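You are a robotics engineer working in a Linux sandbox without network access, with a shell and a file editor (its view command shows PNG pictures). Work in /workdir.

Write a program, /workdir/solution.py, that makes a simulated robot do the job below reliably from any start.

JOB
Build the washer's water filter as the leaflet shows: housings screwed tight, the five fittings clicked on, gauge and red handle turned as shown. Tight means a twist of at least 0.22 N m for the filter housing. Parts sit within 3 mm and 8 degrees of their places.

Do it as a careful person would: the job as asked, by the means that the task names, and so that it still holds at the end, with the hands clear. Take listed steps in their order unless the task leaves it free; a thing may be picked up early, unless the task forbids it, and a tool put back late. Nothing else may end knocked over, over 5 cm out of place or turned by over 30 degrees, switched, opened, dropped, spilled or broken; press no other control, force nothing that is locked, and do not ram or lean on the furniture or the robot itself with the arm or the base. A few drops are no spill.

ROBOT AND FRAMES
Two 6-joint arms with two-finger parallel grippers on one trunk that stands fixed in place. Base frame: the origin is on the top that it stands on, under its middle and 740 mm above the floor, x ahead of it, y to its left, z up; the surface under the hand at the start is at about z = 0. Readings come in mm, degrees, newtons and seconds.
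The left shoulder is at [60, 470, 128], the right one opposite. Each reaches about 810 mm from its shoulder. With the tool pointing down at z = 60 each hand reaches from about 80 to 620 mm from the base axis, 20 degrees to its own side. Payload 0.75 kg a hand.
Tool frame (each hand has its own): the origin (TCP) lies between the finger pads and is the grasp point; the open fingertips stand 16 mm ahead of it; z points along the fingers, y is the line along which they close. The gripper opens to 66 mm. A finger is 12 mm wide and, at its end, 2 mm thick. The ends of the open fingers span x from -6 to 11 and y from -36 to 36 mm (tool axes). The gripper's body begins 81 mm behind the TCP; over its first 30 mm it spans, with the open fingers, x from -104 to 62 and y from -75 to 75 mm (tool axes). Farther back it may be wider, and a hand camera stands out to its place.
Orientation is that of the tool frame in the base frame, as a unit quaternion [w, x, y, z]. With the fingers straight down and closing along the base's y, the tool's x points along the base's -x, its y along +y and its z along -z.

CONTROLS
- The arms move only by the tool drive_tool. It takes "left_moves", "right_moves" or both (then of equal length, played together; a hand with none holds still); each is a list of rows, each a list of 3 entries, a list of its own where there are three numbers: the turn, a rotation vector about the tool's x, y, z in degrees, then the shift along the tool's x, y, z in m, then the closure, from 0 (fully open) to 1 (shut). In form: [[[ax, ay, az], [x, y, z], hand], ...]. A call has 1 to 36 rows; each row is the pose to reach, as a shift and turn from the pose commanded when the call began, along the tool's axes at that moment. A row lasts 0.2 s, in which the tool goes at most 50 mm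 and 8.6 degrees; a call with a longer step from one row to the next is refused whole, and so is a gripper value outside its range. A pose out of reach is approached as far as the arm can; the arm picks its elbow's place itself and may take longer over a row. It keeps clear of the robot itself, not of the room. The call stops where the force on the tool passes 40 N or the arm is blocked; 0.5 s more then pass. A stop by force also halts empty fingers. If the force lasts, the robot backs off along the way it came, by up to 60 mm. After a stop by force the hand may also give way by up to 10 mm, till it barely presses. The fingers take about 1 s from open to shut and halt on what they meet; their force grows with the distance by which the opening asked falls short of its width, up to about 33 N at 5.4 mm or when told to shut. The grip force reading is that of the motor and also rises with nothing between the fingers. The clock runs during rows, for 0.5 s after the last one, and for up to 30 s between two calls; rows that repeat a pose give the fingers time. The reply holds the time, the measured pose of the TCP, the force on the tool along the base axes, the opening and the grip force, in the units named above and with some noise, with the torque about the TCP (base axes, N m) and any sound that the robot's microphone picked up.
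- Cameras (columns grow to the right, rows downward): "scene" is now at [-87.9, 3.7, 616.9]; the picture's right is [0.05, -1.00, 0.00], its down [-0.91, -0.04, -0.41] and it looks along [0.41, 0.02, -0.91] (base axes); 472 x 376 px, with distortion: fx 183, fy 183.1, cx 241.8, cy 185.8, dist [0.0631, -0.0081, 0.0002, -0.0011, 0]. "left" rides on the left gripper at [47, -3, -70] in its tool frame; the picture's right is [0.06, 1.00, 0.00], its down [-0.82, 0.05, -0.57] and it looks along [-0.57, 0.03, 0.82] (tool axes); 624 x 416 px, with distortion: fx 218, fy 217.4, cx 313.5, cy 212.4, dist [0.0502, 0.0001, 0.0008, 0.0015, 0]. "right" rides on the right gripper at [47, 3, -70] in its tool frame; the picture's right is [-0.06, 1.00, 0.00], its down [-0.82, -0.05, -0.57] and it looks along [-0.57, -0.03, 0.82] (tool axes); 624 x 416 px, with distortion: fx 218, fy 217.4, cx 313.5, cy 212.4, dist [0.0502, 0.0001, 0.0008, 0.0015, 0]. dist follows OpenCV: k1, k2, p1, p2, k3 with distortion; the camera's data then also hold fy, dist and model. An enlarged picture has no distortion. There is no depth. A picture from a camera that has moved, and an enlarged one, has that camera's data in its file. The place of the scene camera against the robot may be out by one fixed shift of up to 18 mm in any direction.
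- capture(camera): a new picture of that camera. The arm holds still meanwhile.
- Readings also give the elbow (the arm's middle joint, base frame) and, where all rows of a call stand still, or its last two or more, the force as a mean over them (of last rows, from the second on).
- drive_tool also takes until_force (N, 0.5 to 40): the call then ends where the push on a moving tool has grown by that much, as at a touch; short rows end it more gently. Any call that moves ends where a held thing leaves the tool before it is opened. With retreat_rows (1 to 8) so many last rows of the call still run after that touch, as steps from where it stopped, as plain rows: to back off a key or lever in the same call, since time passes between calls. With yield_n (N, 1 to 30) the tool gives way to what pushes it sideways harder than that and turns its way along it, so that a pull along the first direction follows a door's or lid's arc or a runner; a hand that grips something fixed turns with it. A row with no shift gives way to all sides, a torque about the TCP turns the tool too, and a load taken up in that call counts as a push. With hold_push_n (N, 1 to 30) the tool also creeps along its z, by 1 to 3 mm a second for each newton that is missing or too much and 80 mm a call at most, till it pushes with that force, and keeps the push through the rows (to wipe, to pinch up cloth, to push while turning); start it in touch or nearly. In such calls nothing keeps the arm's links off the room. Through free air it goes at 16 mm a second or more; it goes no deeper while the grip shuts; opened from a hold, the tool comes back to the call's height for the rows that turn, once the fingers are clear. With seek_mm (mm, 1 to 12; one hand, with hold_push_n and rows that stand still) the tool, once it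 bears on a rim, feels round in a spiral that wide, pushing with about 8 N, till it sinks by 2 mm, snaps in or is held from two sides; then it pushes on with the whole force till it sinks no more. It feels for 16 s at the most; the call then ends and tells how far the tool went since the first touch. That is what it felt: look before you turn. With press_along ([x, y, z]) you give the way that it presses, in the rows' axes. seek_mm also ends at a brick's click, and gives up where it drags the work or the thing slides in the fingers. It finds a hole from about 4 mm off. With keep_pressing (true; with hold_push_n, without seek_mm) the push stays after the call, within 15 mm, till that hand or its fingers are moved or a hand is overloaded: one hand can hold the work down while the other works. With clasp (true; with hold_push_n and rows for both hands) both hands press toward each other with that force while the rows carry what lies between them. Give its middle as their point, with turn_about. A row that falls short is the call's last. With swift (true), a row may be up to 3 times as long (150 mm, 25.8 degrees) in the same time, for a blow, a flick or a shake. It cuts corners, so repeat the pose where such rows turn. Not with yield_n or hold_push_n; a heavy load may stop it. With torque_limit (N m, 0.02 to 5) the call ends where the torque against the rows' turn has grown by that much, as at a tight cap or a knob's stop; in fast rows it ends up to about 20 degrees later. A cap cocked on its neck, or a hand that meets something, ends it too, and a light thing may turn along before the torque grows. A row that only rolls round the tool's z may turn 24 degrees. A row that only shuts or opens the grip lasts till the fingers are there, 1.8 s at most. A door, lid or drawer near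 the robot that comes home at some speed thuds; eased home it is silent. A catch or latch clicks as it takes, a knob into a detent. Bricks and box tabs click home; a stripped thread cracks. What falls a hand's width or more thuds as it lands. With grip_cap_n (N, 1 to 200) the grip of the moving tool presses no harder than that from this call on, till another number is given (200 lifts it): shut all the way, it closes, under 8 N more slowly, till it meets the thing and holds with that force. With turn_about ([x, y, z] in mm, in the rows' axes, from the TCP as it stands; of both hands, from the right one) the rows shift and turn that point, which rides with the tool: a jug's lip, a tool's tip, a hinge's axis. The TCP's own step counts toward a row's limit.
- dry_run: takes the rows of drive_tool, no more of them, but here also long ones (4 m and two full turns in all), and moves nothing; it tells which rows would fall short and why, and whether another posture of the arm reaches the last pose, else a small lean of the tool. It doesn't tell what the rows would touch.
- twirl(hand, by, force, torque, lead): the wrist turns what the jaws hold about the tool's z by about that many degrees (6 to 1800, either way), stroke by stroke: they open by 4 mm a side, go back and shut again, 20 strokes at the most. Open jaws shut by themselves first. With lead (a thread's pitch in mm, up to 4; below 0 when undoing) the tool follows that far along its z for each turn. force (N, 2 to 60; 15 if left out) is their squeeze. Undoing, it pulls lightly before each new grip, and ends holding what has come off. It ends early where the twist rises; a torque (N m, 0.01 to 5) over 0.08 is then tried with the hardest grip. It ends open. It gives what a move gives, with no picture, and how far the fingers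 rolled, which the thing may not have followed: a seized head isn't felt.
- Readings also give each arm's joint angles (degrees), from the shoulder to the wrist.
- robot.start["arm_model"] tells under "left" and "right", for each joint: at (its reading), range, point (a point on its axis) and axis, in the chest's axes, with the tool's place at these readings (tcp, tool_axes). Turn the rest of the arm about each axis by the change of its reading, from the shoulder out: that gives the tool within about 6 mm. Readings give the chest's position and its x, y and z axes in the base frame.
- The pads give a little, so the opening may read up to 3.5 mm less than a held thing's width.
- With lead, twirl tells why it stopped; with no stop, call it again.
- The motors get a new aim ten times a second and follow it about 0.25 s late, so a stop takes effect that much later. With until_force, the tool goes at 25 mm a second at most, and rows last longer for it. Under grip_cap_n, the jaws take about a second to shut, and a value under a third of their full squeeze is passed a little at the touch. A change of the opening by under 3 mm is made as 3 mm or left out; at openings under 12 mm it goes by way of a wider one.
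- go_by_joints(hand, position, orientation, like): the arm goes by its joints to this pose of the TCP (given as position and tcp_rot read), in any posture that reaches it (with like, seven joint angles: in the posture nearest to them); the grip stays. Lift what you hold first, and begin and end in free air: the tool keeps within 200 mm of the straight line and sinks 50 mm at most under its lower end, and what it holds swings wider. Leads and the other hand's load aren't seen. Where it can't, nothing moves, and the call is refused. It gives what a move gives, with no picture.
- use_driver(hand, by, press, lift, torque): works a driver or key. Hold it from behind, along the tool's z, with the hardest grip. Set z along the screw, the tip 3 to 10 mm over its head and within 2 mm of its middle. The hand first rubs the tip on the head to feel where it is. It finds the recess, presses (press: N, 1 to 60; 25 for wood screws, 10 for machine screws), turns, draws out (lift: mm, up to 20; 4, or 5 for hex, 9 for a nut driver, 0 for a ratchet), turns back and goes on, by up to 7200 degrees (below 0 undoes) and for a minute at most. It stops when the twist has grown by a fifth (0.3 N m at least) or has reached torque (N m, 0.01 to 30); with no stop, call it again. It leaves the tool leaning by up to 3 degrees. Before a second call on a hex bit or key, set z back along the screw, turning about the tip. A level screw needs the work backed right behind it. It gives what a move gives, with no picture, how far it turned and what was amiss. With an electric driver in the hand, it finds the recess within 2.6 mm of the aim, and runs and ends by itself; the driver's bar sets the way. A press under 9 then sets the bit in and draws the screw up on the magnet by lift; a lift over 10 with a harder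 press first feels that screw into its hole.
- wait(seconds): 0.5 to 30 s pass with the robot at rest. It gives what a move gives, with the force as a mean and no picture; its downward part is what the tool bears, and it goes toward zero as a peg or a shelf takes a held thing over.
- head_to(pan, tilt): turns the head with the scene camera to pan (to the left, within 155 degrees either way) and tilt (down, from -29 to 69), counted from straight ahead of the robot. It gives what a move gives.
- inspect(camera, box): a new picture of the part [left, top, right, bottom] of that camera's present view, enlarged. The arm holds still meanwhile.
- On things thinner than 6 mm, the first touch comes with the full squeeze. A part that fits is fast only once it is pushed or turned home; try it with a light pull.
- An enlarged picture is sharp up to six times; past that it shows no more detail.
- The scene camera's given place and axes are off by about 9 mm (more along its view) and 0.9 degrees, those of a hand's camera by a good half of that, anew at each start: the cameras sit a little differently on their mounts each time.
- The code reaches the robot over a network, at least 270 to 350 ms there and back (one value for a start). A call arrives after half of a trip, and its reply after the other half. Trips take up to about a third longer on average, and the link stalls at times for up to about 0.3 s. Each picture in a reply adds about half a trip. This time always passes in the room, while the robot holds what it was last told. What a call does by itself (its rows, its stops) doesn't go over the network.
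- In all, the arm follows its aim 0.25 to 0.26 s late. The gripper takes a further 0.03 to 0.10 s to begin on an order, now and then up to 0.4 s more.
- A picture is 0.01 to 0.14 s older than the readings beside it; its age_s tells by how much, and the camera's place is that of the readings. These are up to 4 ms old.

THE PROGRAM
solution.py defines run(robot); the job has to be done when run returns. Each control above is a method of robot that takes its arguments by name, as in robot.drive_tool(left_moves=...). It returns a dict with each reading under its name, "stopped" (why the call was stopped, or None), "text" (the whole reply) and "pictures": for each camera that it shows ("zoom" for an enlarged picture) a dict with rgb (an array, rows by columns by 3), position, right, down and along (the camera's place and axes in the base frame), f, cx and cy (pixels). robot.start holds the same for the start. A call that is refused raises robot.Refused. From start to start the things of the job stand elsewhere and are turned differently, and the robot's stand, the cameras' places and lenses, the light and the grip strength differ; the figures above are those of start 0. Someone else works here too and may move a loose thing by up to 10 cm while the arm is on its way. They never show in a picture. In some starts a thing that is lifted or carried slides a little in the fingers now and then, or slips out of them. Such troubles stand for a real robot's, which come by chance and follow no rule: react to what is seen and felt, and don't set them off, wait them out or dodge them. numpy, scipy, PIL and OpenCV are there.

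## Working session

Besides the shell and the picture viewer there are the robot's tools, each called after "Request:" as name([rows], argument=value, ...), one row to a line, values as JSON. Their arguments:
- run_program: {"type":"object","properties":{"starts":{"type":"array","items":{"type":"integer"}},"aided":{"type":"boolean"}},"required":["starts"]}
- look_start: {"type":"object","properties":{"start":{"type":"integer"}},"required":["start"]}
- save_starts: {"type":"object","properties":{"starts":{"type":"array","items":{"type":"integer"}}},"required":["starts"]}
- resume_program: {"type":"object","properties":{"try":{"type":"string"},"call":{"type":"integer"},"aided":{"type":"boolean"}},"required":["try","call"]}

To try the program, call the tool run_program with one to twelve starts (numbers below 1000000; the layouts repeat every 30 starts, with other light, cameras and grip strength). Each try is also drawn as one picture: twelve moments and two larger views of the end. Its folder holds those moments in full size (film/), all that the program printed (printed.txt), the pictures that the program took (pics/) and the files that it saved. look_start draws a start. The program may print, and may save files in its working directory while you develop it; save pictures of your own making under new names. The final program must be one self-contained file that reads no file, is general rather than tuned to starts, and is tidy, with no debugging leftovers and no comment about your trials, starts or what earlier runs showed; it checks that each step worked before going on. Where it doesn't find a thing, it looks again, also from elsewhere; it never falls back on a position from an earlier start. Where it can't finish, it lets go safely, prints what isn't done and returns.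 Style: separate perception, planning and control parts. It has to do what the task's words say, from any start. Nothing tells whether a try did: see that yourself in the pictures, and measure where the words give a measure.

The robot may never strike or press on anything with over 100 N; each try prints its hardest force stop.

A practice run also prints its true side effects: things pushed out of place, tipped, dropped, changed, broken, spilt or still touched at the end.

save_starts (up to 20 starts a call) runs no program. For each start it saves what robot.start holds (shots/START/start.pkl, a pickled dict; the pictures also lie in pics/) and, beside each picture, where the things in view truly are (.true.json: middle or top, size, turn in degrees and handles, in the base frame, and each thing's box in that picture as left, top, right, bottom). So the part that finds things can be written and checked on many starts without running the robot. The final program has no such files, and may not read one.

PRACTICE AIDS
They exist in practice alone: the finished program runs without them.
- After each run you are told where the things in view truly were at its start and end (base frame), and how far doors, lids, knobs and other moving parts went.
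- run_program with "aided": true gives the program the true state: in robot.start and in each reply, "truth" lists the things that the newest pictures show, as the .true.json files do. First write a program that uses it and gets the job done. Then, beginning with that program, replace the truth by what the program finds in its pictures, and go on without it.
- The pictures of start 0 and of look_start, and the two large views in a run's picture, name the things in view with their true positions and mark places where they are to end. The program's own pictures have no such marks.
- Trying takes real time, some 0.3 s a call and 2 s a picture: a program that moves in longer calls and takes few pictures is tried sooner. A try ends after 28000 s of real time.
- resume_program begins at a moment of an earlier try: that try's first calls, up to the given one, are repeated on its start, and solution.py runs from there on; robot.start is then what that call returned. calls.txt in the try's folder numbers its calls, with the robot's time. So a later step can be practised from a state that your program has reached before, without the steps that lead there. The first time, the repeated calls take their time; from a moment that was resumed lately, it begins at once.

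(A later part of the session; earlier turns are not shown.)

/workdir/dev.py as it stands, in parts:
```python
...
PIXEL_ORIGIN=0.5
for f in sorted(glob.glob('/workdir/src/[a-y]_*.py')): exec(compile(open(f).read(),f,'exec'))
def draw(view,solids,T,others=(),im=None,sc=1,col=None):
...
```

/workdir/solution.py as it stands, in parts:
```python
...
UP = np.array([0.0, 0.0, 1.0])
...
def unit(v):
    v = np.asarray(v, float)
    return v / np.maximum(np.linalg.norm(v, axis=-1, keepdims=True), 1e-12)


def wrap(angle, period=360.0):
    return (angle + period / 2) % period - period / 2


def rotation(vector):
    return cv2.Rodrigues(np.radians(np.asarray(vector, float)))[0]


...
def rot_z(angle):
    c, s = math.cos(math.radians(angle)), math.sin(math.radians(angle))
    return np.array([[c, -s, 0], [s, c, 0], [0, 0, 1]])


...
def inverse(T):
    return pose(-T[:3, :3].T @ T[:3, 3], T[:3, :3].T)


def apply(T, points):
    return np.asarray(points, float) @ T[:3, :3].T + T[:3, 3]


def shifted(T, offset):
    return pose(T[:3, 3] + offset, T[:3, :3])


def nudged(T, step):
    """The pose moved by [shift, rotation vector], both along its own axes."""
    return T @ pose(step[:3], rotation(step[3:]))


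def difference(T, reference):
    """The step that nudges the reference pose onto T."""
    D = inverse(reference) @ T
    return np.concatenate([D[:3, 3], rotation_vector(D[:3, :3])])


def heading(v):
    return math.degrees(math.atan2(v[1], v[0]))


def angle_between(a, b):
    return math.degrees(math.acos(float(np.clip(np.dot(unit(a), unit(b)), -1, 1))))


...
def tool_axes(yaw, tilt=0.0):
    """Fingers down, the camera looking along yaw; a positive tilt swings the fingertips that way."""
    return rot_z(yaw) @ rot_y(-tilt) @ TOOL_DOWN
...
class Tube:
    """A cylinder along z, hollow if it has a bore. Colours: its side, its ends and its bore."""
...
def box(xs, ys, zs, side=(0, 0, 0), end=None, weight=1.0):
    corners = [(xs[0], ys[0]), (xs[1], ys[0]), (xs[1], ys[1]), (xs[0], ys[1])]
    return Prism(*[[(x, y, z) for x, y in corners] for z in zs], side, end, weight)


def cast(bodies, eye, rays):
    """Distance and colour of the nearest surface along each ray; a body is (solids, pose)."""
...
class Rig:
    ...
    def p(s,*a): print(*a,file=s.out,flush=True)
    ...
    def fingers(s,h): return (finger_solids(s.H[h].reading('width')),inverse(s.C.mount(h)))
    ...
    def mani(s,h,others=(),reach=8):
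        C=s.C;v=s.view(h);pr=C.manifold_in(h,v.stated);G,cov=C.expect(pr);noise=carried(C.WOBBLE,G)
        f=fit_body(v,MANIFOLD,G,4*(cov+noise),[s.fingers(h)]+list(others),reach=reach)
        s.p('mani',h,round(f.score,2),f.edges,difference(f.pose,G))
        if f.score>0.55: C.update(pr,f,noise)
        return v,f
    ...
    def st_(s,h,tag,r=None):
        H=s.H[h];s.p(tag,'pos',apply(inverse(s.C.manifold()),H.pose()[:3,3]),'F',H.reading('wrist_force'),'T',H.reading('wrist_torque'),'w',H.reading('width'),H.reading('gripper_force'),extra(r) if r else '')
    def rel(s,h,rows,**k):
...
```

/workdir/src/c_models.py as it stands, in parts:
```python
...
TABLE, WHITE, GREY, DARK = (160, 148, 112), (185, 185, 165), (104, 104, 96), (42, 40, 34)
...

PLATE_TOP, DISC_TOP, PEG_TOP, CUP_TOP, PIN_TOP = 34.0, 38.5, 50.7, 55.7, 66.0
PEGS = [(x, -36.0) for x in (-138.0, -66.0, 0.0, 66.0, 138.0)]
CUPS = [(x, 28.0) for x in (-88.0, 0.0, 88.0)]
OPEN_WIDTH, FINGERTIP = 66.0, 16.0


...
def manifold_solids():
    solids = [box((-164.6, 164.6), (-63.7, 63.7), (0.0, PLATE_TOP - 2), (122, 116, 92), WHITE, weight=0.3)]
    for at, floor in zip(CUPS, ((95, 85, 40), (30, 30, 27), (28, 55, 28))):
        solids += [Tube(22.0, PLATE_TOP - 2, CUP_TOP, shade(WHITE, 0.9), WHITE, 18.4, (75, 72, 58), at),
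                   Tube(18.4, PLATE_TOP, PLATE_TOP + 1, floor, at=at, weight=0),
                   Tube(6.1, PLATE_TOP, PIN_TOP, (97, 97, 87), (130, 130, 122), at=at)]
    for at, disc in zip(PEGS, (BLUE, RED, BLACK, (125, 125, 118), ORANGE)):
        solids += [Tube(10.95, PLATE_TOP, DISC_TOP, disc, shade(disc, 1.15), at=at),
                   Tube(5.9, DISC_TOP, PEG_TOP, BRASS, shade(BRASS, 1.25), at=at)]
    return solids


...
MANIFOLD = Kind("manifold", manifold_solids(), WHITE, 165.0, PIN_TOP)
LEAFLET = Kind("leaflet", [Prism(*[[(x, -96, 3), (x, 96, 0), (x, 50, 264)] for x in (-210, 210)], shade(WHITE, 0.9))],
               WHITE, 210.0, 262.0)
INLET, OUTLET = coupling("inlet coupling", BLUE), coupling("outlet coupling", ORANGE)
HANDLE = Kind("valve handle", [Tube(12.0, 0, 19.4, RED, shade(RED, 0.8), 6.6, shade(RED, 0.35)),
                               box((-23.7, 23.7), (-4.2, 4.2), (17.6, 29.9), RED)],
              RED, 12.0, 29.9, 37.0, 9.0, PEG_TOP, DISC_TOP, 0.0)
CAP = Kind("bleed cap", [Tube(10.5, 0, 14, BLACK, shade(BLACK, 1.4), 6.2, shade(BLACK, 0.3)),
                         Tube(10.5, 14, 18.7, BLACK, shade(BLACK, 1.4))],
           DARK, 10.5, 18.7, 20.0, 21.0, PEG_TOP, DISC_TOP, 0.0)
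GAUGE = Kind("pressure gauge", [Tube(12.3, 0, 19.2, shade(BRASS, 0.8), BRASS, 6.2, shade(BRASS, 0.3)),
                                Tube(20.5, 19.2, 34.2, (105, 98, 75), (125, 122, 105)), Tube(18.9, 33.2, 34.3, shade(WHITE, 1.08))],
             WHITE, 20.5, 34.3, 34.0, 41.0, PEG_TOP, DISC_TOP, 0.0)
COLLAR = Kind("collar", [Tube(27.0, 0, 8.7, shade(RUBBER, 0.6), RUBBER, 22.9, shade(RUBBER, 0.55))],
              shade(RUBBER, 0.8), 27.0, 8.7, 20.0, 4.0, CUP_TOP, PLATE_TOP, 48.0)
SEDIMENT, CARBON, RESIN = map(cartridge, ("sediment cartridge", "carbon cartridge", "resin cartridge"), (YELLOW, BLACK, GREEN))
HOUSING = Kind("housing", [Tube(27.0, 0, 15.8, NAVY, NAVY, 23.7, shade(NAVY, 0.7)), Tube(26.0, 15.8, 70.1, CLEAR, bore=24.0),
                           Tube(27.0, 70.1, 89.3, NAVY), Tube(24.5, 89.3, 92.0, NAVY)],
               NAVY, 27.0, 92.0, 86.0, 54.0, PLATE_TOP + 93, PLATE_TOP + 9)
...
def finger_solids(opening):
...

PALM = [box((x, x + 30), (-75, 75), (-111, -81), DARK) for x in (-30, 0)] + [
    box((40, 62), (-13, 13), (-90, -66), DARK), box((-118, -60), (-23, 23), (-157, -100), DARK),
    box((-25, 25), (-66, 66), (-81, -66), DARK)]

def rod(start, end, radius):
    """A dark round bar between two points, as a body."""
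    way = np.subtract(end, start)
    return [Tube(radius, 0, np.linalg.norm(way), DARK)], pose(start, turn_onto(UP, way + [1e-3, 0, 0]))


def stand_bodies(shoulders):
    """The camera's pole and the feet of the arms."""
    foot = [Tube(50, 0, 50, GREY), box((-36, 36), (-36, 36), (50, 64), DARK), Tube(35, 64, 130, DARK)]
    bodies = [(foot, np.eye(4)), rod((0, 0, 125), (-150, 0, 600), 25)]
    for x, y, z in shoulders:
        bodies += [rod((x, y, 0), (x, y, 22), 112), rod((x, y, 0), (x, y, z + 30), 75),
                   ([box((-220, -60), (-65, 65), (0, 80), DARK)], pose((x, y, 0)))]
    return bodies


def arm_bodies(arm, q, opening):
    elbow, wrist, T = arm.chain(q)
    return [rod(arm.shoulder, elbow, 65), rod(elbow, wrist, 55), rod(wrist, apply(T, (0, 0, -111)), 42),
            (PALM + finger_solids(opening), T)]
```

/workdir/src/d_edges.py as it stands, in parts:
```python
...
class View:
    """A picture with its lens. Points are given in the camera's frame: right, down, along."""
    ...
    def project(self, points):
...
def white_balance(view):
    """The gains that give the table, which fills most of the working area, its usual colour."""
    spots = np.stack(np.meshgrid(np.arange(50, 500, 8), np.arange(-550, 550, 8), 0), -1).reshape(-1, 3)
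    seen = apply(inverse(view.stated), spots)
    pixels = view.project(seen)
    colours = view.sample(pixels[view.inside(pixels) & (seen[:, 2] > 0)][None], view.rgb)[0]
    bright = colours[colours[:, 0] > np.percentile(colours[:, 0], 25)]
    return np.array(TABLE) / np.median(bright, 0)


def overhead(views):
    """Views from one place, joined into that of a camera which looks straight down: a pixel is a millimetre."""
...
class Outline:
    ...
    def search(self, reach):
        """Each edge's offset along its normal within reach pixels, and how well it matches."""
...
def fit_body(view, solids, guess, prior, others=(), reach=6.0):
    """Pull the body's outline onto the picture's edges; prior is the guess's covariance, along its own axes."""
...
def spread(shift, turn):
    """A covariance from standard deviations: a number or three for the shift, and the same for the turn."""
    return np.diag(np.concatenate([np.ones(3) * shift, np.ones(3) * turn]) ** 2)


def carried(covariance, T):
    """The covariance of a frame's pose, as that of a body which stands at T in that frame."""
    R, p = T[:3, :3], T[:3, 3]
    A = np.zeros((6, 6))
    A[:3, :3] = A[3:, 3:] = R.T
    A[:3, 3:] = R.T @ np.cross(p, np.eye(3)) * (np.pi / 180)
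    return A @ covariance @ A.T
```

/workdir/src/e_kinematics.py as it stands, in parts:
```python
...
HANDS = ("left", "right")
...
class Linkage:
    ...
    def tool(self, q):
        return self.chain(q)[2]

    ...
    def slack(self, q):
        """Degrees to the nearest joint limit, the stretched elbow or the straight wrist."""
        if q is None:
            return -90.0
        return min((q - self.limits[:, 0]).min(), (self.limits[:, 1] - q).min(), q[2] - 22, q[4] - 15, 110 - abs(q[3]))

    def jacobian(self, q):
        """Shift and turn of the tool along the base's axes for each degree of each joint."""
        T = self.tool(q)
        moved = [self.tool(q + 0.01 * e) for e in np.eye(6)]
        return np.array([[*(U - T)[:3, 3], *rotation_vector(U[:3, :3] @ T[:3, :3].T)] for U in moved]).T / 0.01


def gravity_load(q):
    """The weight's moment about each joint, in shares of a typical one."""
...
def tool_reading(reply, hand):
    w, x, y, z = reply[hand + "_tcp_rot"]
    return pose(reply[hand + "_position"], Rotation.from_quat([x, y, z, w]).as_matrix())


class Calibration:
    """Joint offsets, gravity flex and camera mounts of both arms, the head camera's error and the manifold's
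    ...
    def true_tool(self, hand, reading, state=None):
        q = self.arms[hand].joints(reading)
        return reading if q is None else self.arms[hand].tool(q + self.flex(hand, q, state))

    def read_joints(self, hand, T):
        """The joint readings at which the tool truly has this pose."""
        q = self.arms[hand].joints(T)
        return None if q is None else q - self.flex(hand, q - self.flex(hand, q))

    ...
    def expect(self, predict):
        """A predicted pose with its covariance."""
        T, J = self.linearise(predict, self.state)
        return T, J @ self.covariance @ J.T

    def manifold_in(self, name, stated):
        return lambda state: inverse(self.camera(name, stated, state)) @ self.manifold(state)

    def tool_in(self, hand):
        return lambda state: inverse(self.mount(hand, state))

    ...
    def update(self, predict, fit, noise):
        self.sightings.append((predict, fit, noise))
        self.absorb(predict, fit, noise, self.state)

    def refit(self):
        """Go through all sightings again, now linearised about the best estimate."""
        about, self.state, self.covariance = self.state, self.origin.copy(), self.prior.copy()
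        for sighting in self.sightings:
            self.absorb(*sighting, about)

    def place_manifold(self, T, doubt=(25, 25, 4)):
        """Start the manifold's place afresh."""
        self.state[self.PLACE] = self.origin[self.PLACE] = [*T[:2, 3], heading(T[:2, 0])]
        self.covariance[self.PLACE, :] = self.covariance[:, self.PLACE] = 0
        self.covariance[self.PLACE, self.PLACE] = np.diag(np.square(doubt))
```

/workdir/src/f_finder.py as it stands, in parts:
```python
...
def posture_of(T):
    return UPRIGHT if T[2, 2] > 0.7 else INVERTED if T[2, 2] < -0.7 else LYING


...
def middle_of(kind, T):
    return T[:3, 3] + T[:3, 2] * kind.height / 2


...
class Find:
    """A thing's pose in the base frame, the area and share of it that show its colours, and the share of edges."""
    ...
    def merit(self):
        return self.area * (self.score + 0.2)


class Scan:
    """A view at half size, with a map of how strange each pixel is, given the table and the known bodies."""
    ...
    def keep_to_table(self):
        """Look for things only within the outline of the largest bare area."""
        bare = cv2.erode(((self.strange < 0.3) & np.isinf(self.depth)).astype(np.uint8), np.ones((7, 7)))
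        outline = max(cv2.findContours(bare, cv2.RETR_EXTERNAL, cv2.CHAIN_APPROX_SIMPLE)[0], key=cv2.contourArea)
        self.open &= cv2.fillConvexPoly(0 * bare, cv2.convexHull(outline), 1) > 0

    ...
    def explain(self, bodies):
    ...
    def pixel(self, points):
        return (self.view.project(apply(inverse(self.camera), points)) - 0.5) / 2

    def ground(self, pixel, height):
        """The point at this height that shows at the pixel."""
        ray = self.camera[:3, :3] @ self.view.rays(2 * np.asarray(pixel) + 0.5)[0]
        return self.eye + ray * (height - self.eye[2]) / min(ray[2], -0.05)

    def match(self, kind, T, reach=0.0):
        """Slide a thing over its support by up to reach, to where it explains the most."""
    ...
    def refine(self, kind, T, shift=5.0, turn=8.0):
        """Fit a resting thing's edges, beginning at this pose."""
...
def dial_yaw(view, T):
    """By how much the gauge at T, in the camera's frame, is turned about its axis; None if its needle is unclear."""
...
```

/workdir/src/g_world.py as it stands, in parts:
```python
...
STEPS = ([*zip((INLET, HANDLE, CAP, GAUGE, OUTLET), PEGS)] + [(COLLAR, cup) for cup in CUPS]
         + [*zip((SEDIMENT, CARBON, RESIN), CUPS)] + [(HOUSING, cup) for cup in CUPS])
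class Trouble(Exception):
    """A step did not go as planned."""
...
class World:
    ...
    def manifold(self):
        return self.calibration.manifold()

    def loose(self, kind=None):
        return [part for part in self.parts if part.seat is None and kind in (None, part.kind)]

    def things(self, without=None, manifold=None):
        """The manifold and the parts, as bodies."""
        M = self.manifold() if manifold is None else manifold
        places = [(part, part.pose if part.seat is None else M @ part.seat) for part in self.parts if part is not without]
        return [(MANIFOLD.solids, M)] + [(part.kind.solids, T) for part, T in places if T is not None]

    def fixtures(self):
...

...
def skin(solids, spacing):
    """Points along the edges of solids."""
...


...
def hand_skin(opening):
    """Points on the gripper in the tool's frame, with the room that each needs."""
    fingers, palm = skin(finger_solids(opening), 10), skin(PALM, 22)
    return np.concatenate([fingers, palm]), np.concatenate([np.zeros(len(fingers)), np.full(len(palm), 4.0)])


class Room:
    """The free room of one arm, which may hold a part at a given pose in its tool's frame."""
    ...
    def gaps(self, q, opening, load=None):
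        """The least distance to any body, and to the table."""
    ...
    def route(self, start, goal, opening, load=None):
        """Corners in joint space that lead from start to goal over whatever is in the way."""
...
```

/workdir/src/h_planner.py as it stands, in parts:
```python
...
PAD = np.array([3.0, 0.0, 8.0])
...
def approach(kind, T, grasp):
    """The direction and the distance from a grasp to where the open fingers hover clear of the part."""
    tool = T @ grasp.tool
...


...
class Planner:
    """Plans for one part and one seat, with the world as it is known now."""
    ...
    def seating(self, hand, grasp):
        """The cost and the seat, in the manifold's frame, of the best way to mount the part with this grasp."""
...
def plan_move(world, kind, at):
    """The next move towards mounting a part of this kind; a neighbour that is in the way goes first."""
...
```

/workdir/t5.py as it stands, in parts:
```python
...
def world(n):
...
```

View /workdir/v/a.png

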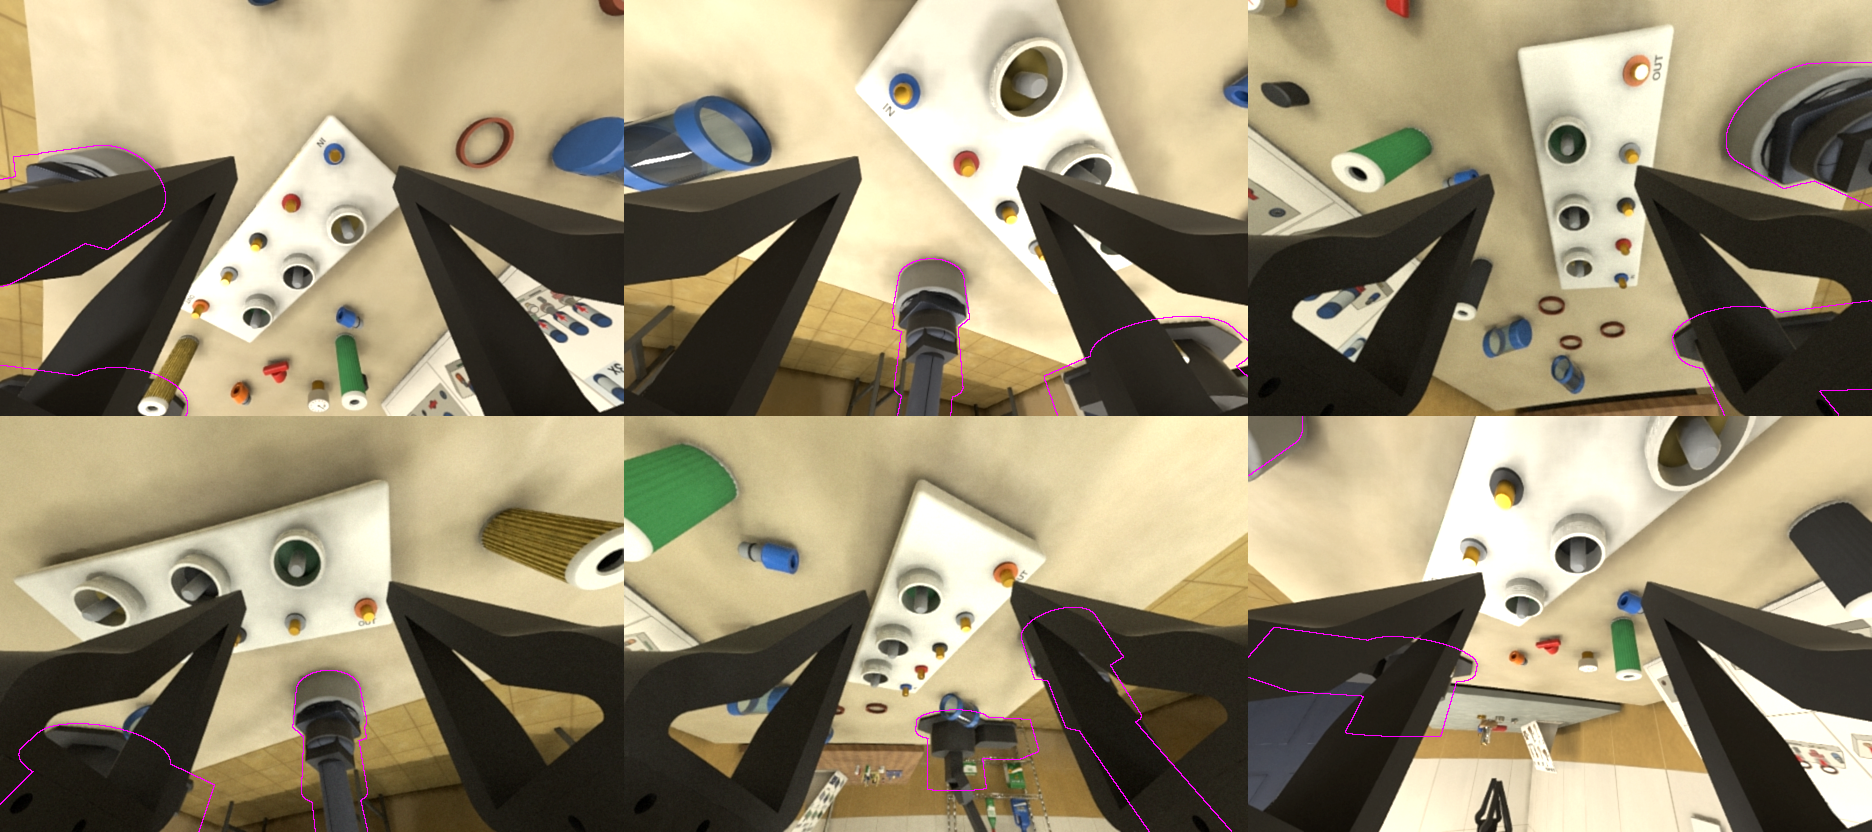

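```bash
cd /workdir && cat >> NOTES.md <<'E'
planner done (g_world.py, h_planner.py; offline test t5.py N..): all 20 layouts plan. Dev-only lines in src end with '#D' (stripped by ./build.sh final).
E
python3 - <<'E'
s=open('/workdir/src/c_models.py').read()
s=s.replace("rod((0, 0, 125), (-150, 0, 600), 25)","rod((0, 0, 125), (-160, 0, 580), 27)")
a=s.index("PALM = [");b=s.index("def rod(")
s=s[:a]+'''def gripper_solids(opening):
    """The fingers, their carriages, the rail, the hand camera and the bracket behind it."""
    inner, outer = opening / 2 + 6.5, opening / 2 + 32
    carriages = [box((-25, 22), ys, (-81, -52), DARK) for ys in ((inner, outer), (-outer, -inner))]
    rail = [box((x, x + 30), (-75, 75), (-111, -81), DARK) for x in (-30, 0)]
    return finger_solids(opening) + carriages + rail + [box((40, 62), (-13, 13), (-90, -66), DARK),
                                                        box((-118, -60), (-23, 23), (-157, -100), DARK)]


'''+s[b:]
s=s.replace("(PALM + finger_solids(opening), T)","(gripper_solids(opening), T)")
s=s.replace("PLATE_TOP, DISC_TOP, PEG_TOP, CUP_TOP, PIN_TOP = 34.0, 38.5, 50.7, 55.7, 66.0","PLATE_TOP, DISC_TOP, PEG_TOP, CUP_TOP, PIN_TOP = 34.0, 38.5, 50.7, 55.7, 68.0").replace("Tube(6.1, PLATE_TOP, PIN_TOP, ","Tube(6.1, PLATE_TOP, PIN_TOP - 2, ")
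open('/workdir/src/c_models.py','w').write(s)
s=open('/workdir/src/g_world.py').read()
s=s.replace("    fingers, palm = skin(finger_solids(opening), 10), skin(PALM, 22)\n","    solids = gripper_solids(opening)\n    fingers, palm = skin(solids[:4], 11), skin(solids[4:], 22)\n")
open('/workdir/src/g_world.py','w').write(s)
s=open('/workdir/src/d_edges.py').read()
s=s.replace("colours[:, 0] > np.percentile(colours[:, 0], 25)","colours[:, 0] > 0.5 * np.percentile(colours[:, 0], 80)")
open('/workdir/src/d_edges.py','w').write(s)
s=open('/workdir/src/e_kinematics.py').read()
a=s.index("    def place_manifold")
s=s[:a]+'''    def place_manifold(self, T, doubt=(25, 25, 4)):
        """Start the manifold's place afresh."""
        self.state[self.PLACE] = [*T[:2, 3], heading(T[:2, 0])]
        self.covariance[self.PLACE, :] = self.covariance[:, self.PLACE] = 0
        self.loosen(doubt)

    def loosen(self, doubt):
        """Allow that the manifold has moved by about so much in x, y and heading."""
        self.covariance[self.PLACE, self.PLACE] += np.diag(np.square(doubt))
        self.origin, self.prior, self.sightings = self.state.copy(), self.covariance.copy(), []
'''
open('/workdir/src/e_kinematics.py','w').write(s)
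E
cat > src/k_drive.py <<'E'
# ======================================================================================
# Control: moving one hand accurately with soft, sticky joints
# ======================================================================================

JOINT_STIFFNESS = np.array([43.0, 265.0, 227.0, 10.0, 37.0, 12.0])      # N m per radian


def joint_sag(q):
    """How far beyond its command each joint hangs, in the middle of its friction band."""
    return gravity_load(q) * [0, 1.27, 0.35, 0.6, 0.4, 0]


def joint_friction(q):
    """Half the width of each joint's friction band."""
    return np.array([0.2, 0.35, 0.55, 0.12, 0.25, 0.3]) + np.abs(gravity_load(q)) * [0, 0.65, 0, 0, 0, 0]


class Halted(Trouble):
    """The robot ended a move early."""


class Link:
    """The connection to the robot, with its latest readings and the sounds heard."""

    def __init__(self, robot):
        self.robot, self.readings, self.sounds = robot, robot.start, []

    def call(self, control, **arguments):
        try:
            reply = getattr(self.robot, control)(**arguments)
        except self.robot.Refused as refusal:
            raise Trouble(f"{control} was refused: {refusal}") from None
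        if "left_position" in reply:
            self.readings = reply
        if reply.get("heard"):
            self.sounds.append(str(reply["heard"]))
        DEV.record(control, arguments, reply)  #D
        return reply


class Hand:
    """Drives one arm in true poses: the calibration, the joints' sag and their friction are allowed for."""

    def __init__(self, link, calibration, name):
        self.link, self.calibration, self.name = link, calibration, name
        self.arm = calibration.arms[name]
        self.command, self.opening, self.in_step = self.joints(), OPEN_WIDTH, False
        self.way, self.trim = np.zeros(6), np.zeros(6)

    def reading(self, key):
        return self.link.readings[f"{self.name}_{key}"]

    def joints(self):
        q = self.arm.joints(tool_reading(self.link.readings, self.name))
        return np.delete(self.reading("joint angles"), 2) if q is None else q

    def pose(self):
        return self.calibration.true_tool(self.name, tool_reading(self.link.readings, self.name))

    def goal(self, T):
        q = self.calibration.read_joints(self.name, T)
        if self.arm.slack(q) < -6:
            raise Trouble("a pose is out of reach")
        return q

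    def rows(self, steps):
        """Play steps [shift, turn] from the commanded pose, along the tool's axes."""
        closure = 1 - self.opening / OPEN_WIDTH
        moves = [[step[3:].tolist(), (step[:3] / 1000).tolist(), closure] for step in steps]
        stopped = self.link.call("drive_tool", **{self.name + "_moves": moves})["stopped"]
        if stopped:
            self.command, self.in_step = self.joints(), False
            raise Halted(stopped)

    def send(self, corners, stride=35.0, turn=8.0):
        """Play joint commands from the present one through the corners, in steps that fit into rows."""
        commands = [self.command]
        for corner in corners:
            count = 1
            while True:
                line = np.linspace(commands[-1], corner, count + 1)
                poses = [self.arm.tool(q) for q in line]
                moves = np.array([difference(b, a) for a, b in zip(poses, poses[1:])]).reshape(-1, 2, 3)
                excess = (np.linalg.norm(moves, axis=2) / [stride, turn]).max()
                if excess <= 1:
                    break
                count = max(count + 1, int(count * excess))
            commands += list(line[1:])
        size = min(36, int(165 / turn))
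        for first in range(1, len(commands), size):
            chunk, origin = commands[first:first + size], self.arm.tool(self.command)
            self.rows([difference(self.arm.tool(q), origin) for q in chunk])
            self.command = chunk[-1]

    def resync(self):
        """Make the robot's commanded pose known again; the hand must be in free air."""
        command = self.joints() - joint_sag(self.joints())
        T = self.arm.tool(command)
        x, y, z, w = Rotation.from_matrix(T[:3, :3]).as_quat()
        self.link.call("go_by_joints", hand=self.name, position=T[:3, 3].tolist(), orientation=[w, x, y, z],
                       like=np.insert(command, 2, 0.0).tolist())
        self.command, self.in_step = command, True

    def aim(self, q):
        """The command that holds the joints at q, each at the point of moving on in its way."""
        return q - joint_sag(q) + self.way * joint_friction(q) + self.trim

    def head_for(self, travel):
        self.way, self.trim = np.sign(travel) * (np.abs(travel) > 0.1), np.zeros(6)

    def follow(self, corners):
        """Pass through corners in joint space, pausing at each so that it isn't cut."""
        commands = []
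        for before, q in zip([self.joints()] + corners, corners):
            self.head_for(q - before)
            commands += [self.aim(before), self.aim(q), self.aim(q)]
        self.send(commands[:-1])
        if corners and np.abs(self.joints() - corners[-1]).max() > 4:
            self.in_step = False
            raise Trouble("the arm did not arrive")

    def line(self, T, stride=12.0):
        """Go straight to a pose nearby."""
        start = self.pose()
        step = difference(T, start)
        shares = np.linspace(0, 1, 2 + int(np.linalg.norm(step[:3]) / stride))
        path = [self.goal(nudged(start, share * step)) for share in shares]
        commands = []
        for before, q in zip(path, path[1:]):
            self.head_for((q - before) * len(path))
            commands += [self.aim(q)] if commands else [self.aim(before), self.aim(q)]
        self.send(commands)

    def settle(self, T, onward, tolerance=0.4):
        """Come to rest just at T, each joint arriving in the way in which it goes on towards the onward pose."""
        goal = self.goal(T)
        travel = (self.goal(onward) - goal) / np.linalg.norm((onward - T)[:3, 3])
        self.way, self.trim = np.where(travel < 0, -1.0, 1.0), np.zeros(6)
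        run_up = self.way * np.maximum(5 * np.abs(travel), [0.3, 0.4, 0.5, 0.5, 0.5, 0.7])
        for _ in range(5):
            end = self.aim(goal)
            back = end - run_up - 2 * self.way * joint_friction(goal)
            self.send([back, back, end - run_up, end - run_up / 2, end])
            miss = goal - self.joints()
            error = (self.pose() - T)[:3, 3]
            DEV.note("      settle", error, miss)  #D
            if np.linalg.norm(error * [1, 1, 0.5]) < tolerance and np.abs(miss).max() < 0.5:
                break
            self.trim += np.clip(miss, -1, 1)

    def advance(self, T, push=0.0, stride=3.0):
        """Go on from where the hand settled, pressing down with so many newtons where it is held up."""
        q = self.goal(T)
        torques = np.degrees(self.arm.jacobian(q)[2]) * -push / 1000
        self.send([self.aim(q) + np.degrees(torques / JOINT_STIFFNESS)], stride)

    def relax(self):
        """Stop pressing."""
        self.head_for(np.zeros(6))
        self.send([self.aim(self.joints())])

    def grip(self, opening):
        self.opening = opening
        self.send([self.command])
        return self.reading("width")

    def back_off(self, height):
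        """Rise without knowing the commanded pose."""
        up = self.pose()[:3, :3].T @ UP
        self.rows([np.concatenate([up * z, np.zeros(3)]) for z in np.linspace(0, height, 2 + int(height / 10))[1:]])
        self.resync()
E
cat > src/m_eyes.py <<'E'
# ======================================================================================
# Perception: keeping the world and the calibration up to date with the three cameras
# ======================================================================================

SEARCH_ORDER = (SEDIMENT, CARBON, RESIN, HOUSING, COLLAR, GAUGE, HANDLE, OUTLET, INLET, CAP)


def convincing(kind, find):
    return find.share > 0.35 and find.score > 0.33 and find.area > 0.12 * kind.radius * max(kind.radius, kind.height)


class Eyes:
    def __init__(self, link, world, hands):
        self.link, self.world, self.hands, self.calibration = link, world, hands, world.calibration
        self.balance = {name: white_balance(View(picture)) for name, picture in link.robot.start["pictures"].items()}

    def view(self, name, box=None):
        reply = self.link.call("capture", camera=name) if box is None else self.link.call("inspect", camera=name, box=box)
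        return View(next(iter(reply["pictures"].values())), self.balance[name])

    def camera(self, name, view):
        return self.calibration.camera(name, view.stated)

    def robot(self, name):
        """The robot's bodies that a camera may see."""
        bodies = []
        for hand in self.hands.values():
            if hand.name == name:
                bodies.append((gripper_solids(hand.reading("width"))[:4], hand.pose()))
            else:
                bodies += arm_bodies(hand.arm, hand.joints(), hand.reading("width"))
        return bodies

    def scan(self, name, view, things, doubt=1.0):
        return Scan(view, self.camera(name, view), things, self.world.fixtures() + self.robot(name), doubt)

    # ---------------------------------------------------------------- the head camera

    def table_view(self):
        """The whole table from above, joined from enlarged pictures."""
        views = [self.view("scene")]
        whole = views[0]
        for x, y in itertools.product((90, 420), (-435, -145, 145, 435)):
            corners = list(itertools.product((x - 200, x + 200), (y - 180, y + 180), (0, 60)))
            pixels = np.clip(whole.project(apply(inverse(whole.stated), corners)), 0, [whole.width, whole.height])
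            views.append(self.view("scene", [*pixels.min(0).tolist(), *pixels.max(0).tolist()]))
        return overhead(views)

    def find_manifold(self, name, view, doubt):
        scan = self.scan(name, view, [], doubt)
        finds = [find for find in scan.search(MANIFOLD, lambda spot: 0.0, 3) if find.score > 0.4]
        DEV.note("  manifold search", [(round(f.area), round(f.score, 2)) for f in finds])  #D
        if finds:
            spot = scan.ground(scan.pixel(apply(finds[0].pose, UP * PLATE_TOP)), PLATE_TOP)
            self.calibration.place_manifold(pose(spot, finds[0].pose[:3, :3]))
        return bool(finds)

    def find_leaflet(self, view, doubt):
        self.world.leaflet = None
        scan = self.scan("scene", view, self.world.things(), doubt)
        for find in scan.search(LEAFLET, lambda spot: 0.0, 2)[:1]:
            R = rot_z(heading(find.pose[:, 0]))
            foot = LEAFLET.solids[0].corners[0] * [0, 1, 1]
            self.world.leaflet = pose(scan.ground(scan.pixel(apply(find.pose, foot)), foot[2]) - R @ (foot + [0, 6, 0]), R)

    def find_parts(self, name, view, doubt=1.0):
        """Look for the loose parts whose places aren't known."""
        scan = self.scan(name, view, self.world.things(), doubt)
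        scan.keep_to_table()
        for kind in SEARCH_ORDER:
            for part in self.world.loose(kind):
                finds = [] if part.pose is not None else scan.search(kind, self.world.floor, 3)
                finds = [find for find in finds if convincing(kind, find)]
                if finds:
                    part.pose = self.with_dial(kind, scan, finds[0].pose)
                    scan.explain([(kind.solids, part.pose)])
                    DEV.found(part, finds[0])  #D

    def survey(self, view, doubt=1.0):
        """Find all loose parts afresh; those that are hidden now keep the places where they were seen."""
        before = [(part.kind, part.pose) for part in self.world.loose() if part.pose is not None]
        for part in self.world.loose():
            part.pose = None
        self.find_parts("scene", view, doubt)
        eye, bodies = self.camera("scene", view)[:3, 3], self.world.things() + self.robot("scene") + self.world.stand
        for kind, T in before:
            lost = [part for part in self.world.loose(kind) if part.pose is None]
            towards = middle_of(kind, T) - eye
            if lost and cast(bodies, eye, unit(towards)[None])[0][0] < np.linalg.norm(towards) - kind.radius - kind.height:
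                lost[0].pose = T

    # ---------------------------------------------------------------- the hand cameras

    def sight_fingers(self, name, view):
        """Learn how a hand's camera is mounted from the outline of the open fingers."""
        predict = self.calibration.tool_in(name)
        guess, doubt = self.calibration.expect(predict)
        solids = finger_solids(self.hands[name].reading("width"))
        fits = [fit_body(view, solids, nudged(guess, [0, 0, z, 0, 0, 0]), doubt, reach=30) for z in (-6, 0, 6)]
        fit = max(fits, key=lambda fit: fit.score)
        DEV.note("  fingers", name, round(fit.score, 2), difference(fit.pose, guess))  #D
        if fit.score > 0.4:
            self.calibration.update(predict, fit, spread(0.3, 0.1))
        return fit.score > 0.4

    def sight_manifold(self, name, view, load=(), without=None):
        """Refine the calibration by a view of the manifold. Gives its pose as this view shows it, or None."""
        predict = self.calibration.manifold_in(name, view.stated)
        for attempt in range(3):
            guess, doubt = self.calibration.expect(predict)
            wobble, back = carried(self.calibration.WOBBLE, guess), inverse(self.camera(name, view))
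            others = [(solids, back @ T) for solids, T in self.world.things(without)[1:] + self.robot(name) + list(load)]
            pixels = 3 * math.sqrt(np.trace(doubt[:3, :3]) + 4 * np.trace(doubt[3:, 3:])) * view.f[0] / abs(inverse(guess)[2, 3])
            fit = fit_body(view, MANIFOLD.solids, guess, 4 * (doubt + wobble), others, float(np.clip(pixels, 6, 40)))
            DEV.note("    manifold", name, round(fit.score, 2), fit.edges, "px", round(pixels), difference(fit.pose, guess))  #D
            if fit.score > 0.5 and fit.edges > 30:
                self.calibration.update(predict, fit, wobble)
                return inverse(back) @ fit.pose
            if attempt == 0:
                self.calibration.loosen((8, 8, 3))
            elif attempt == 1 and not self.find_manifold(name, view, 3.0):
                return None

    def with_dial(self, kind, scan, T):
        """A standing gauge's pose turned as its dial shows; any other pose as it is."""
        yaw = dial_yaw(scan.view, inverse(scan.camera) @ T) if kind is GAUGE and posture_of(T) == UPRIGHT else None
        return T @ pose(R=rot_z(yaw or 0.0))

    def sight_part(self, name, part, closely=False):
        """Refine a resting part's pose, or find where it has gone; gives whether it is about where it was."""
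        kind, before = part.kind, part.pose
        scan = self.scan(name, self.view(name), self.world.things(without=part))
        guesses = [before]
        if not closely and kind in (HOUSING, CAP):
            guesses.append(before @ pose(UP * kind.height, rotation([0, 180, 0])))
        finds = [scan.refine(kind, T if closely else scan.match(kind, T, 14).pose, 2.5 if closely else 4.0) for T in guesses]
        find = finds[-1] if finds[-1].merit() > 1.1 * finds[0].merit() else finds[0]
        DEV.note("    part", [(round(f.area), round(float(f.share), 2), round(f.score, 2)) for f in finds], difference(find.pose, before), DEV.error(kind, find.pose))  #D
        if find.share < 0.45 or find.score < 0.45:
            others = [other for other in scan.search(kind, self.world.floor, 3)
                      if np.linalg.norm(middle_of(kind, other.pose) - middle_of(kind, before)) < 150]
            find = max(others + [find], key=Find.merit)
            DEV.note("    searched", round(find.area), round(float(find.share), 2), round(find.score, 2), difference(find.pose, before), DEV.error(kind, find.pose))  #D
        part.pose = self.with_dial(kind, scan, find.pose) if convincing(kind, find) else None
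        if part.pose is None:
            raise Trouble(f"the {kind.name} is not where it was")
        change = difference(part.pose, before)
        return np.linalg.norm(change[:3]) < 12 and np.linalg.norm(change[3:]) < 12

    def sight_held(self, name, view, kind, held):
        """Refine a held part's pose in the tool's frame, allowing that it has slid in the fingers."""
        mount, back = self.calibration.mount(name), inverse(self.camera(name, view))
        others = [(solids, back @ T) for solids, T in self.world.things() + self.robot(name)]
        pad = pose(PAD)
        about = inverse(pad) @ held

        def fitted(slide, shift, turn, reach):
            guess = inverse(mount) @ nudged(pad, slide) @ about
            return fit_body(view, kind.solids, guess, carried(spread(shift, turn), about), others, reach)

        fit = fitted(np.zeros(6), (1.5, 0.4, 1.5), (2.0 if kind is COLLAR else 0.5, 1.0, 0.7), 7)
        for turn in (0, -12, 12) if fit.score < 0.7 else (0,):
            wide = fitted(np.array([0, 0, 0, 0, turn, 0]), (5, 0.5, 5), (2, 8, 3), 24)
            fit = wide if wide.score > fit.score + 0.08 else fit
        DEV.note("    held", round(fit.score, 2), fit.edges, difference(mount @ fit.pose, held), "g", (mount @ fit.pose)[:3, 3])  #D
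        if fit.score < 0.3:
            return held
        yaw = dial_yaw(view, fit.pose) if kind is GAUGE and held[2, 2] < -0.7 else None
        return mount @ fit.pose @ pose(R=rot_z(yaw or 0.0))

    def sight_seated(self, name, part):
        """The mounted part's pose against its seat, or None if it doesn't show there."""
        view, kind = self.view(name), part.kind
        M = self.sight_manifold(name, view)
        if M is None:
            return None
        back = inverse(self.camera(name, view))
        others = [(solids, back @ T) for solids, T in self.world.things(part, M) + self.robot(name)]
        prior = spread((0.5, 0.5, 3), (3, 3, 5) if kind is COLLAR else (0.7, 0.7, 5))
        fits = [fit_body(view, kind.solids, back @ shifted(M @ part.seat, UP * rise), prior, others, 7)
                for rise in np.arange(0, min(kind.entry - kind.home, 24) + 1, 4)]
        fit = max(fits, key=lambda fit: fit.score)
        yaw = dial_yaw(view, fit.pose) if kind is GAUGE else None
        offset = difference(fit.pose @ pose(R=rot_z(yaw or 0.0)), back @ M @ part.seat)
        DEV.note("    seated", round(fit.score, 2), fit.edges, offset, DEV.seated(part))  #D
        return offset if fit.score > 0.4 else None
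E
cat > src/p_job.py <<'E'
# ======================================================================================
# Control: taking, putting down and mounting the parts
# ======================================================================================

FULL_PUSH, FORCE_READING_LIMIT = 32.0, 35.0
TIGHT_TWIST = 0.42


@dataclass
class Hold:
    """A part in a hand, with its pose in the tool's frame."""
    hand: Hand
    part: Part
    grasp: Grasp
    held: np.ndarray

    def pose(self):
        return self.hand.pose() @ self.held

    def body(self):
        return self.part.kind.solids, self.pose()

    def actual_grasp(self):
        return replace(self.grasp, tool=inverse(self.held))


class Builder:
    def __init__(self, robot):
        self.link = Link(robot)
        self.calibration = Calibration(robot.start)
        self.world = World(self.calibration)
        self.hands = {name: Hand(self.link, self.calibration, name) for name in HANDS}
        self.eyes = Eyes(self.link, self.world, self.hands)
        self.hold = None
        DEV.attach(self)  #D

    # ---------------------------------------------------------------- getting about

    def room(self, hand):
        other = next(other for other in self.hands.values() if other is not hand)
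        return Room(hand.arm, self.world.things() + self.world.fixtures() + arm_bodies(other.arm, other.joints(), OPEN_WIDTH))

    def travel(self, hand, T):
        load = apply(self.hold.held, skin(self.hold.part.kind.solids, 12)) if self.hold else None
        opening = max(hand.opening, hand.reading("width"))
        hand.follow(self.room(hand).route(hand.joints(), hand.goal(T), opening, load))

    def rest_pose(self, hand):
        side = np.sign(hand.arm.shoulder[1])
        return pose((230, side * 520, 300), tool_axes(side * 15))

    def park(self, *hands):
        for hand in hands:
            if np.linalg.norm((hand.pose() - self.rest_pose(hand))[:3, 3]) > 40:
                self.travel(hand, self.rest_pose(hand))

    def use(self, name):
        self.park(*[hand for hand in self.hands.values() if hand.name != name])
        return self.hands[name]

    # ---------------------------------------------------------------- getting to know the table

    def viewpoint(self, hand, spot, back, turn, tilt, height):
        """A pose that looks at a spot from the hand's own side, moved towards the shoulder till it is free."""
        room, home = self.room(hand), unit((hand.arm.shoulder - spot) * [1, 1, 0])
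        axes = tool_axes(heading(-home) + np.sign(hand.arm.shoulder[1]) * turn, tilt)
        for further, higher in itertools.product(range(0, 200, 20), (0, 40)):
            T = pose(spot + home * (back + further) + UP * (height + higher), axes)
            q = hand.arm.joints(T)
            if hand.arm.slack(q) > 8 and min(room.gaps(q, OPEN_WIDTH)) > 25:
                return T

    def calibrate(self, hand):
        """Look at the manifold from six sides, which shows the arm's errors."""
        looks = ((110, 0, 0, 190), (110, -80, 0, 150), (60, 80, 0, 150), (40, 0, 25, 150), (120, 30, -25, 170), (170, -30, 15, 150))
        for look in looks:
            T = self.viewpoint(hand, self.world.manifold()[:3, 3], *look)
            if T is not None:
                self.travel(hand, T)
                self.eyes.sight_manifold(hand.name, self.eyes.view(hand.name))
        self.calibration.refit()
        self.park(hand)

    def prepare(self):
        eyes = self.eyes
        for hand in self.hands.values():
            hand.resync()
            hand.follow([hand.goal(self.rest_pose(hand))])
            eyes.sight_fingers(hand.name, eyes.view(hand.name))
        self.link.call("head_to", pan=0, tilt=61)
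        table = eyes.table_view()
        if not eyes.find_manifold("scene", table, 4.0):
            raise Trouble("the manifold is not to be seen")
        eyes.find_leaflet(table, 4.0)
        eyes.survey(table, 3.0)
        for hand in self.hands.values():
            self.calibrate(hand)
        for part in self.world.parts:
            part.pose = None
        eyes.sight_manifold("scene", table)
        eyes.find_leaflet(table, 1.0)
        eyes.survey(table)
        DEV.note("state", self.calibration.state)  #D

    def resurvey(self):
        self.park(*self.hands.values())
        table = self.eyes.table_view()
        self.calibration.loosen((2, 2, 1))
        self.eyes.sight_manifold("scene", table)
        self.eyes.survey(table)

    def hunt(self, kind):
        """Search for a part with the head camera, and then with the hand cameras from all sides."""
        self.resurvey()
        middle = self.world.manifold()[:3, 3]
        for hand in self.hands.values():
            side = np.sign(hand.arm.shoulder[1])
            spots = [middle, (450, side * 130, 0), (420, side * 400, 0), (60, side * 180, 0)]
            for spot, turn in itertools.product(spots, (0, 110, -110)):
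                if any(part.pose is not None for part in self.world.loose(kind)):
                    return
                T = self.viewpoint(hand, np.array(spot), 0, turn, 0, 200)
                if T is not None:
                    self.travel(self.use(hand.name), T)
                    self.eyes.find_parts(hand.name, self.eyes.view(hand.name))

    # ---------------------------------------------------------------- taking and putting down

    def take(self, move):
        """Pick a part up; gives False if it has to be planned anew because the part has moved."""
        hand, part, grasp, kind = self.use(move.hand), move.part, move.grasp, move.part.kind
        away, distance = approach(kind, part.pose, grasp)

        def above(height):
            return shifted(part.pose @ grasp.tool, away * height)

        hand.opening = grasp.opening()
        self.travel(hand, above(distance))
        if not self.eyes.sight_part(hand.name, part):
            return False
        hand.line(above(distance - 15))
        hand.line(above(14))
        if not self.eyes.sight_part(hand.name, part, closely=True):
            hand.line(shifted(hand.pose(), away * (distance - 14)))
            return False
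        hand.settle(above(7), above(0), 0.8)
        hand.advance(above(0))
        width = hand.grip(0.0)
        DEV.status(hand, "  gripped")  #D
        if not grasp.width - 4.5 < width < grasp.width + 3:
            raise Trouble(f"the fingers closed to {width} mm on the {kind.name}")
        held = inverse(hand.pose()) @ part.pose
        held[1, 3] -= apply(held, apply(grasp.tool, PAD))[1]
        self.hold, part.pose = Hold(hand, part, grasp, held), None
        hand.line(shifted(hand.pose(), away * distance))
        self.check_hold()
        return True

    def check_hold(self, view=None):
        hold = self.hold
        hand, kind = hold.hand, hold.part.kind
        if hand.reading("width") < min(hold.grasp.width / 2, 8):
            raise Trouble(f"the {kind.name} has slipped out of the fingers")
        hold.held = self.eyes.sight_held(hand.name, view or self.eyes.view(hand.name), kind, hold.held)

    def let_go(self, opening, away, distance):
        hand, self.hold = self.hold.hand, None
        hand.relax()
        hand.grip(opening)
        hand.line(shifted(hand.pose(), away * distance))

    def put_down(self, postures, at, aside=None):
        hold = self.hold
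        hand, part = hold.hand, hold.part
        planner = Planner(self.world, part, at)
        wishes = [(grasp, posture, where) for where in (aside, hand.arm.shoulder) for posture in postures
                  for grasp in (hold.actual_grasp(), hold.grasp)]
        rests = (planner.put_down(hand.name, *wish)[1] for wish in wishes)
        rest = next((T for T in rests if T is not None), None)
        if rest is None:
            raise Trouble(f"there is no room to put the {part.kind.name} down")
        away, distance = approach(part.kind, rest, hold.grasp)

        def above(height):
            return shifted(rest @ inverse(hold.held), UP * height)

        DEV.note("  put down at", rest[:3, 3], posture_of(rest))  #D
        self.travel(hand, above(distance))
        hand.line(above(20))
        self.check_hold()
        hand.settle(above(7), above(0), 1.0)
        for height in (1.0, -1.0, -3.0, -5.0, -7.0):
            hand.advance(above(height))
            DEV.status(hand, f"    lowered {height} {(hand.pose() - above(0))[:3, 3]}")  #D
            if (hand.pose() - above(height))[2, 3] > 2.0:
                break
        part.pose = shifted(rest, (hold.pose() - rest)[:3, 3] * [1, 1, 0])
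        self.let_go(hold.grasp.opening(), away, distance)
        self.eyes.sight_part(hand.name, part)

    # ---------------------------------------------------------------- mounting

    def press_down(self, hand, tool_at, height_now, home, entry, most):
        """Go down until the height is home or a snap is heard, with no more force than it takes, and little
        before the entry is passed. Gives the height reached."""
        heard, push, height = len(self.link.sounds), 0.0, height_now()
        for _ in range(40):
            hand.advance(tool_at(max(height - 3.5, home - 1.0)), push)
            before, height = height, height_now()
            DEV.status(hand, f"    push {push} height {height:.1f} off {(hand.pose() - tool_at(height))[:2, 3]}")  #D
            if "snap" in " ".join(self.link.sounds[heard:]):
                return home
            push += 0.0 if before - height > 1.0 else 4.0
            strained = np.linalg.norm(hand.reading("wrist_force")) > FORCE_READING_LIMIT - 4
            if height < home - 0.3 or push > (most if height < entry - 2.5 else 5.0) or strained and before - height < 1.0:
                break
        return height

    def line_up(self, seat, height, offset=(0, 0)):
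        """Bring the held part over its seat, by sight; gives the tool's pose for each height, and the present height."""
        hold = self.hold
        hand, kind = hold.hand, hold.part.kind

        def tool_at(z):
            return M @ pose((*(seat[:2, 3] + offset), z), seat[:3, :3]) @ inverse(hold.held)

        for look in range(3):
            view = self.eyes.view(hand.name)
            M = self.eyes.sight_manifold(hand.name, view, [hold.body()])
            if M is None:
                raise Trouble("the manifold is not where it was")
            self.check_hold(view)
            miss = difference(hold.pose(), tool_at(height) @ hold.held)
            DEV.note("    miss", miss)  #D
            if look and np.linalg.norm(miss[:2]) < 0.5 and np.linalg.norm(miss[3:]) < 1.5:
                break
            if np.linalg.norm(miss[:2]) > 25 or angle_between(hold.held[:3, 2], inverse(hold.grasp.tool)[:3, 2]) > 14:
                raise Trouble(f"the {kind.name} can't be lined up with its seat")
            if np.linalg.norm(miss[:3]) > 6:
                hand.line(tool_at(max(height + 5, height + miss[2] - 10)))
            hand.settle(tool_at(height), tool_at(height - 15))
        return tool_at, lambda: (inverse(M) @ hold.pose())[2, 3]

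    def mount(self, at):
        hold = self.hold
        hand, part, kind = hold.hand, hold.part, hold.part.kind
        cost, seat = Planner(self.world, part, at).seating(hand.name, hold.grasp)
        if cost == np.inf:
            raise Trouble(f"the hand can't reach the seat of the {kind.name}")
        over = self.world.manifold() @ shifted(seat, UP * (kind.entry - kind.home + (12 if kind is HOUSING else 22)))
        self.travel(hand, over @ inverse(hold.held))
        entry, end = kind.entry, kind.home
        if kind is HOUSING:
            tool_at, _ = self.line_up(seat, kind.entry + 6)
            hand.line(tool_at(CUP_TOP + 10))
            entry, end = CUP_TOP, THREAD_TOP
        for offset in ((0, 0), (0, 0), (0.9, 0), (-0.9, 0), (0, 0.9), (0, -0.9)):
            tool_at, height_now = self.line_up(seat, entry + 4, offset)
            if kind is COLLAR:
                hand.advance(tool_at(entry - 3.5))
                DEV.status(hand, f"    collar height {height_now():.1f} off {(hand.pose() - tool_at(height_now()))[:2, 3]}")  #D
                break
            if self.press_down(hand, tool_at, height_now, end, entry, 5.0 if kind is HOUSING else 24.0) < entry - 2.5:
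                break
            hand.line(tool_at(entry + 9))
        else:
            raise Trouble(f"the {kind.name} does not go onto its seat")
        self.calibration.loosen((1.0, 1.0, 0.4))
        part.seat = seat
        self.let_go(14.0 if kind is COLLAR else hold.grasp.opening(), UP, 30)

    def press_home(self, hand, part, rise):
        """Press on the top of a mounted part with the fingertips."""
        kind, M = part.kind, self.world.manifold()
        axes = tool_axes(heading(hand.pose()[:3, 1]) - 90)

        def tool_at(z):
            return pose(apply(M, (*part.seat[:2, 3], z + kind.height)) - axes @ (3.6, 0, FINGERTIP), axes)

        top = kind.entry - kind.height if kind is COLLAR else kind.home
        start = max(top, kind.home + rise) + 5
        hand.line(tool_at(start + 12))
        hand.grip(kind.press)
        hand.settle(tool_at(start), tool_at(start - 15), 0.6)
        self.calibration.loosen((1.0, 1.0, 0.4))
        self.press_down(hand, tool_at, lambda: start + (hand.pose() - tool_at(start))[2, 3], kind.home, np.inf,
                        10.0 if kind is COLLAR else FULL_PUSH)
        hand.relax()
        hand.line(tool_at(start + 18))
        hand.grip(OPEN_WIDTH)

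    def finish(self, hand, part):
        """See that a mounted part is home, and help it there."""
        if part.kind is HOUSING:
            return self.screw(hand, part)
        for attempt in range(3):
            offset = self.eyes.sight_seated(hand.name, part)
            if offset is None:
                part.seat = None
                raise Trouble(f"the {part.kind.name} is not on its seat")
            if offset[2] < 1.3:
                return
            self.press_home(hand, part, offset[2])
        raise Trouble(f"the {part.kind.name} does not go home")

    def screw(self, hand, part):
        """Turn a housing in strokes, the last of them in small steps until the twist has risen."""
        sense, turned, free = hand.arm.sense, 0.0, []

        def tool_at(roll, rise=0.0):
            top = THREAD_TOP - (THREAD_TOP - HOUSING.home) * min(turned / THREAD_TURN, 1) + 79 + rise
            q = hand.arm.joints(pose(apply(M, (*part.seat[:2, 3], top)), tool_axes(0)))
            return hand.arm.tool([*q[:5], sense * roll])

        for stroke in range(12):
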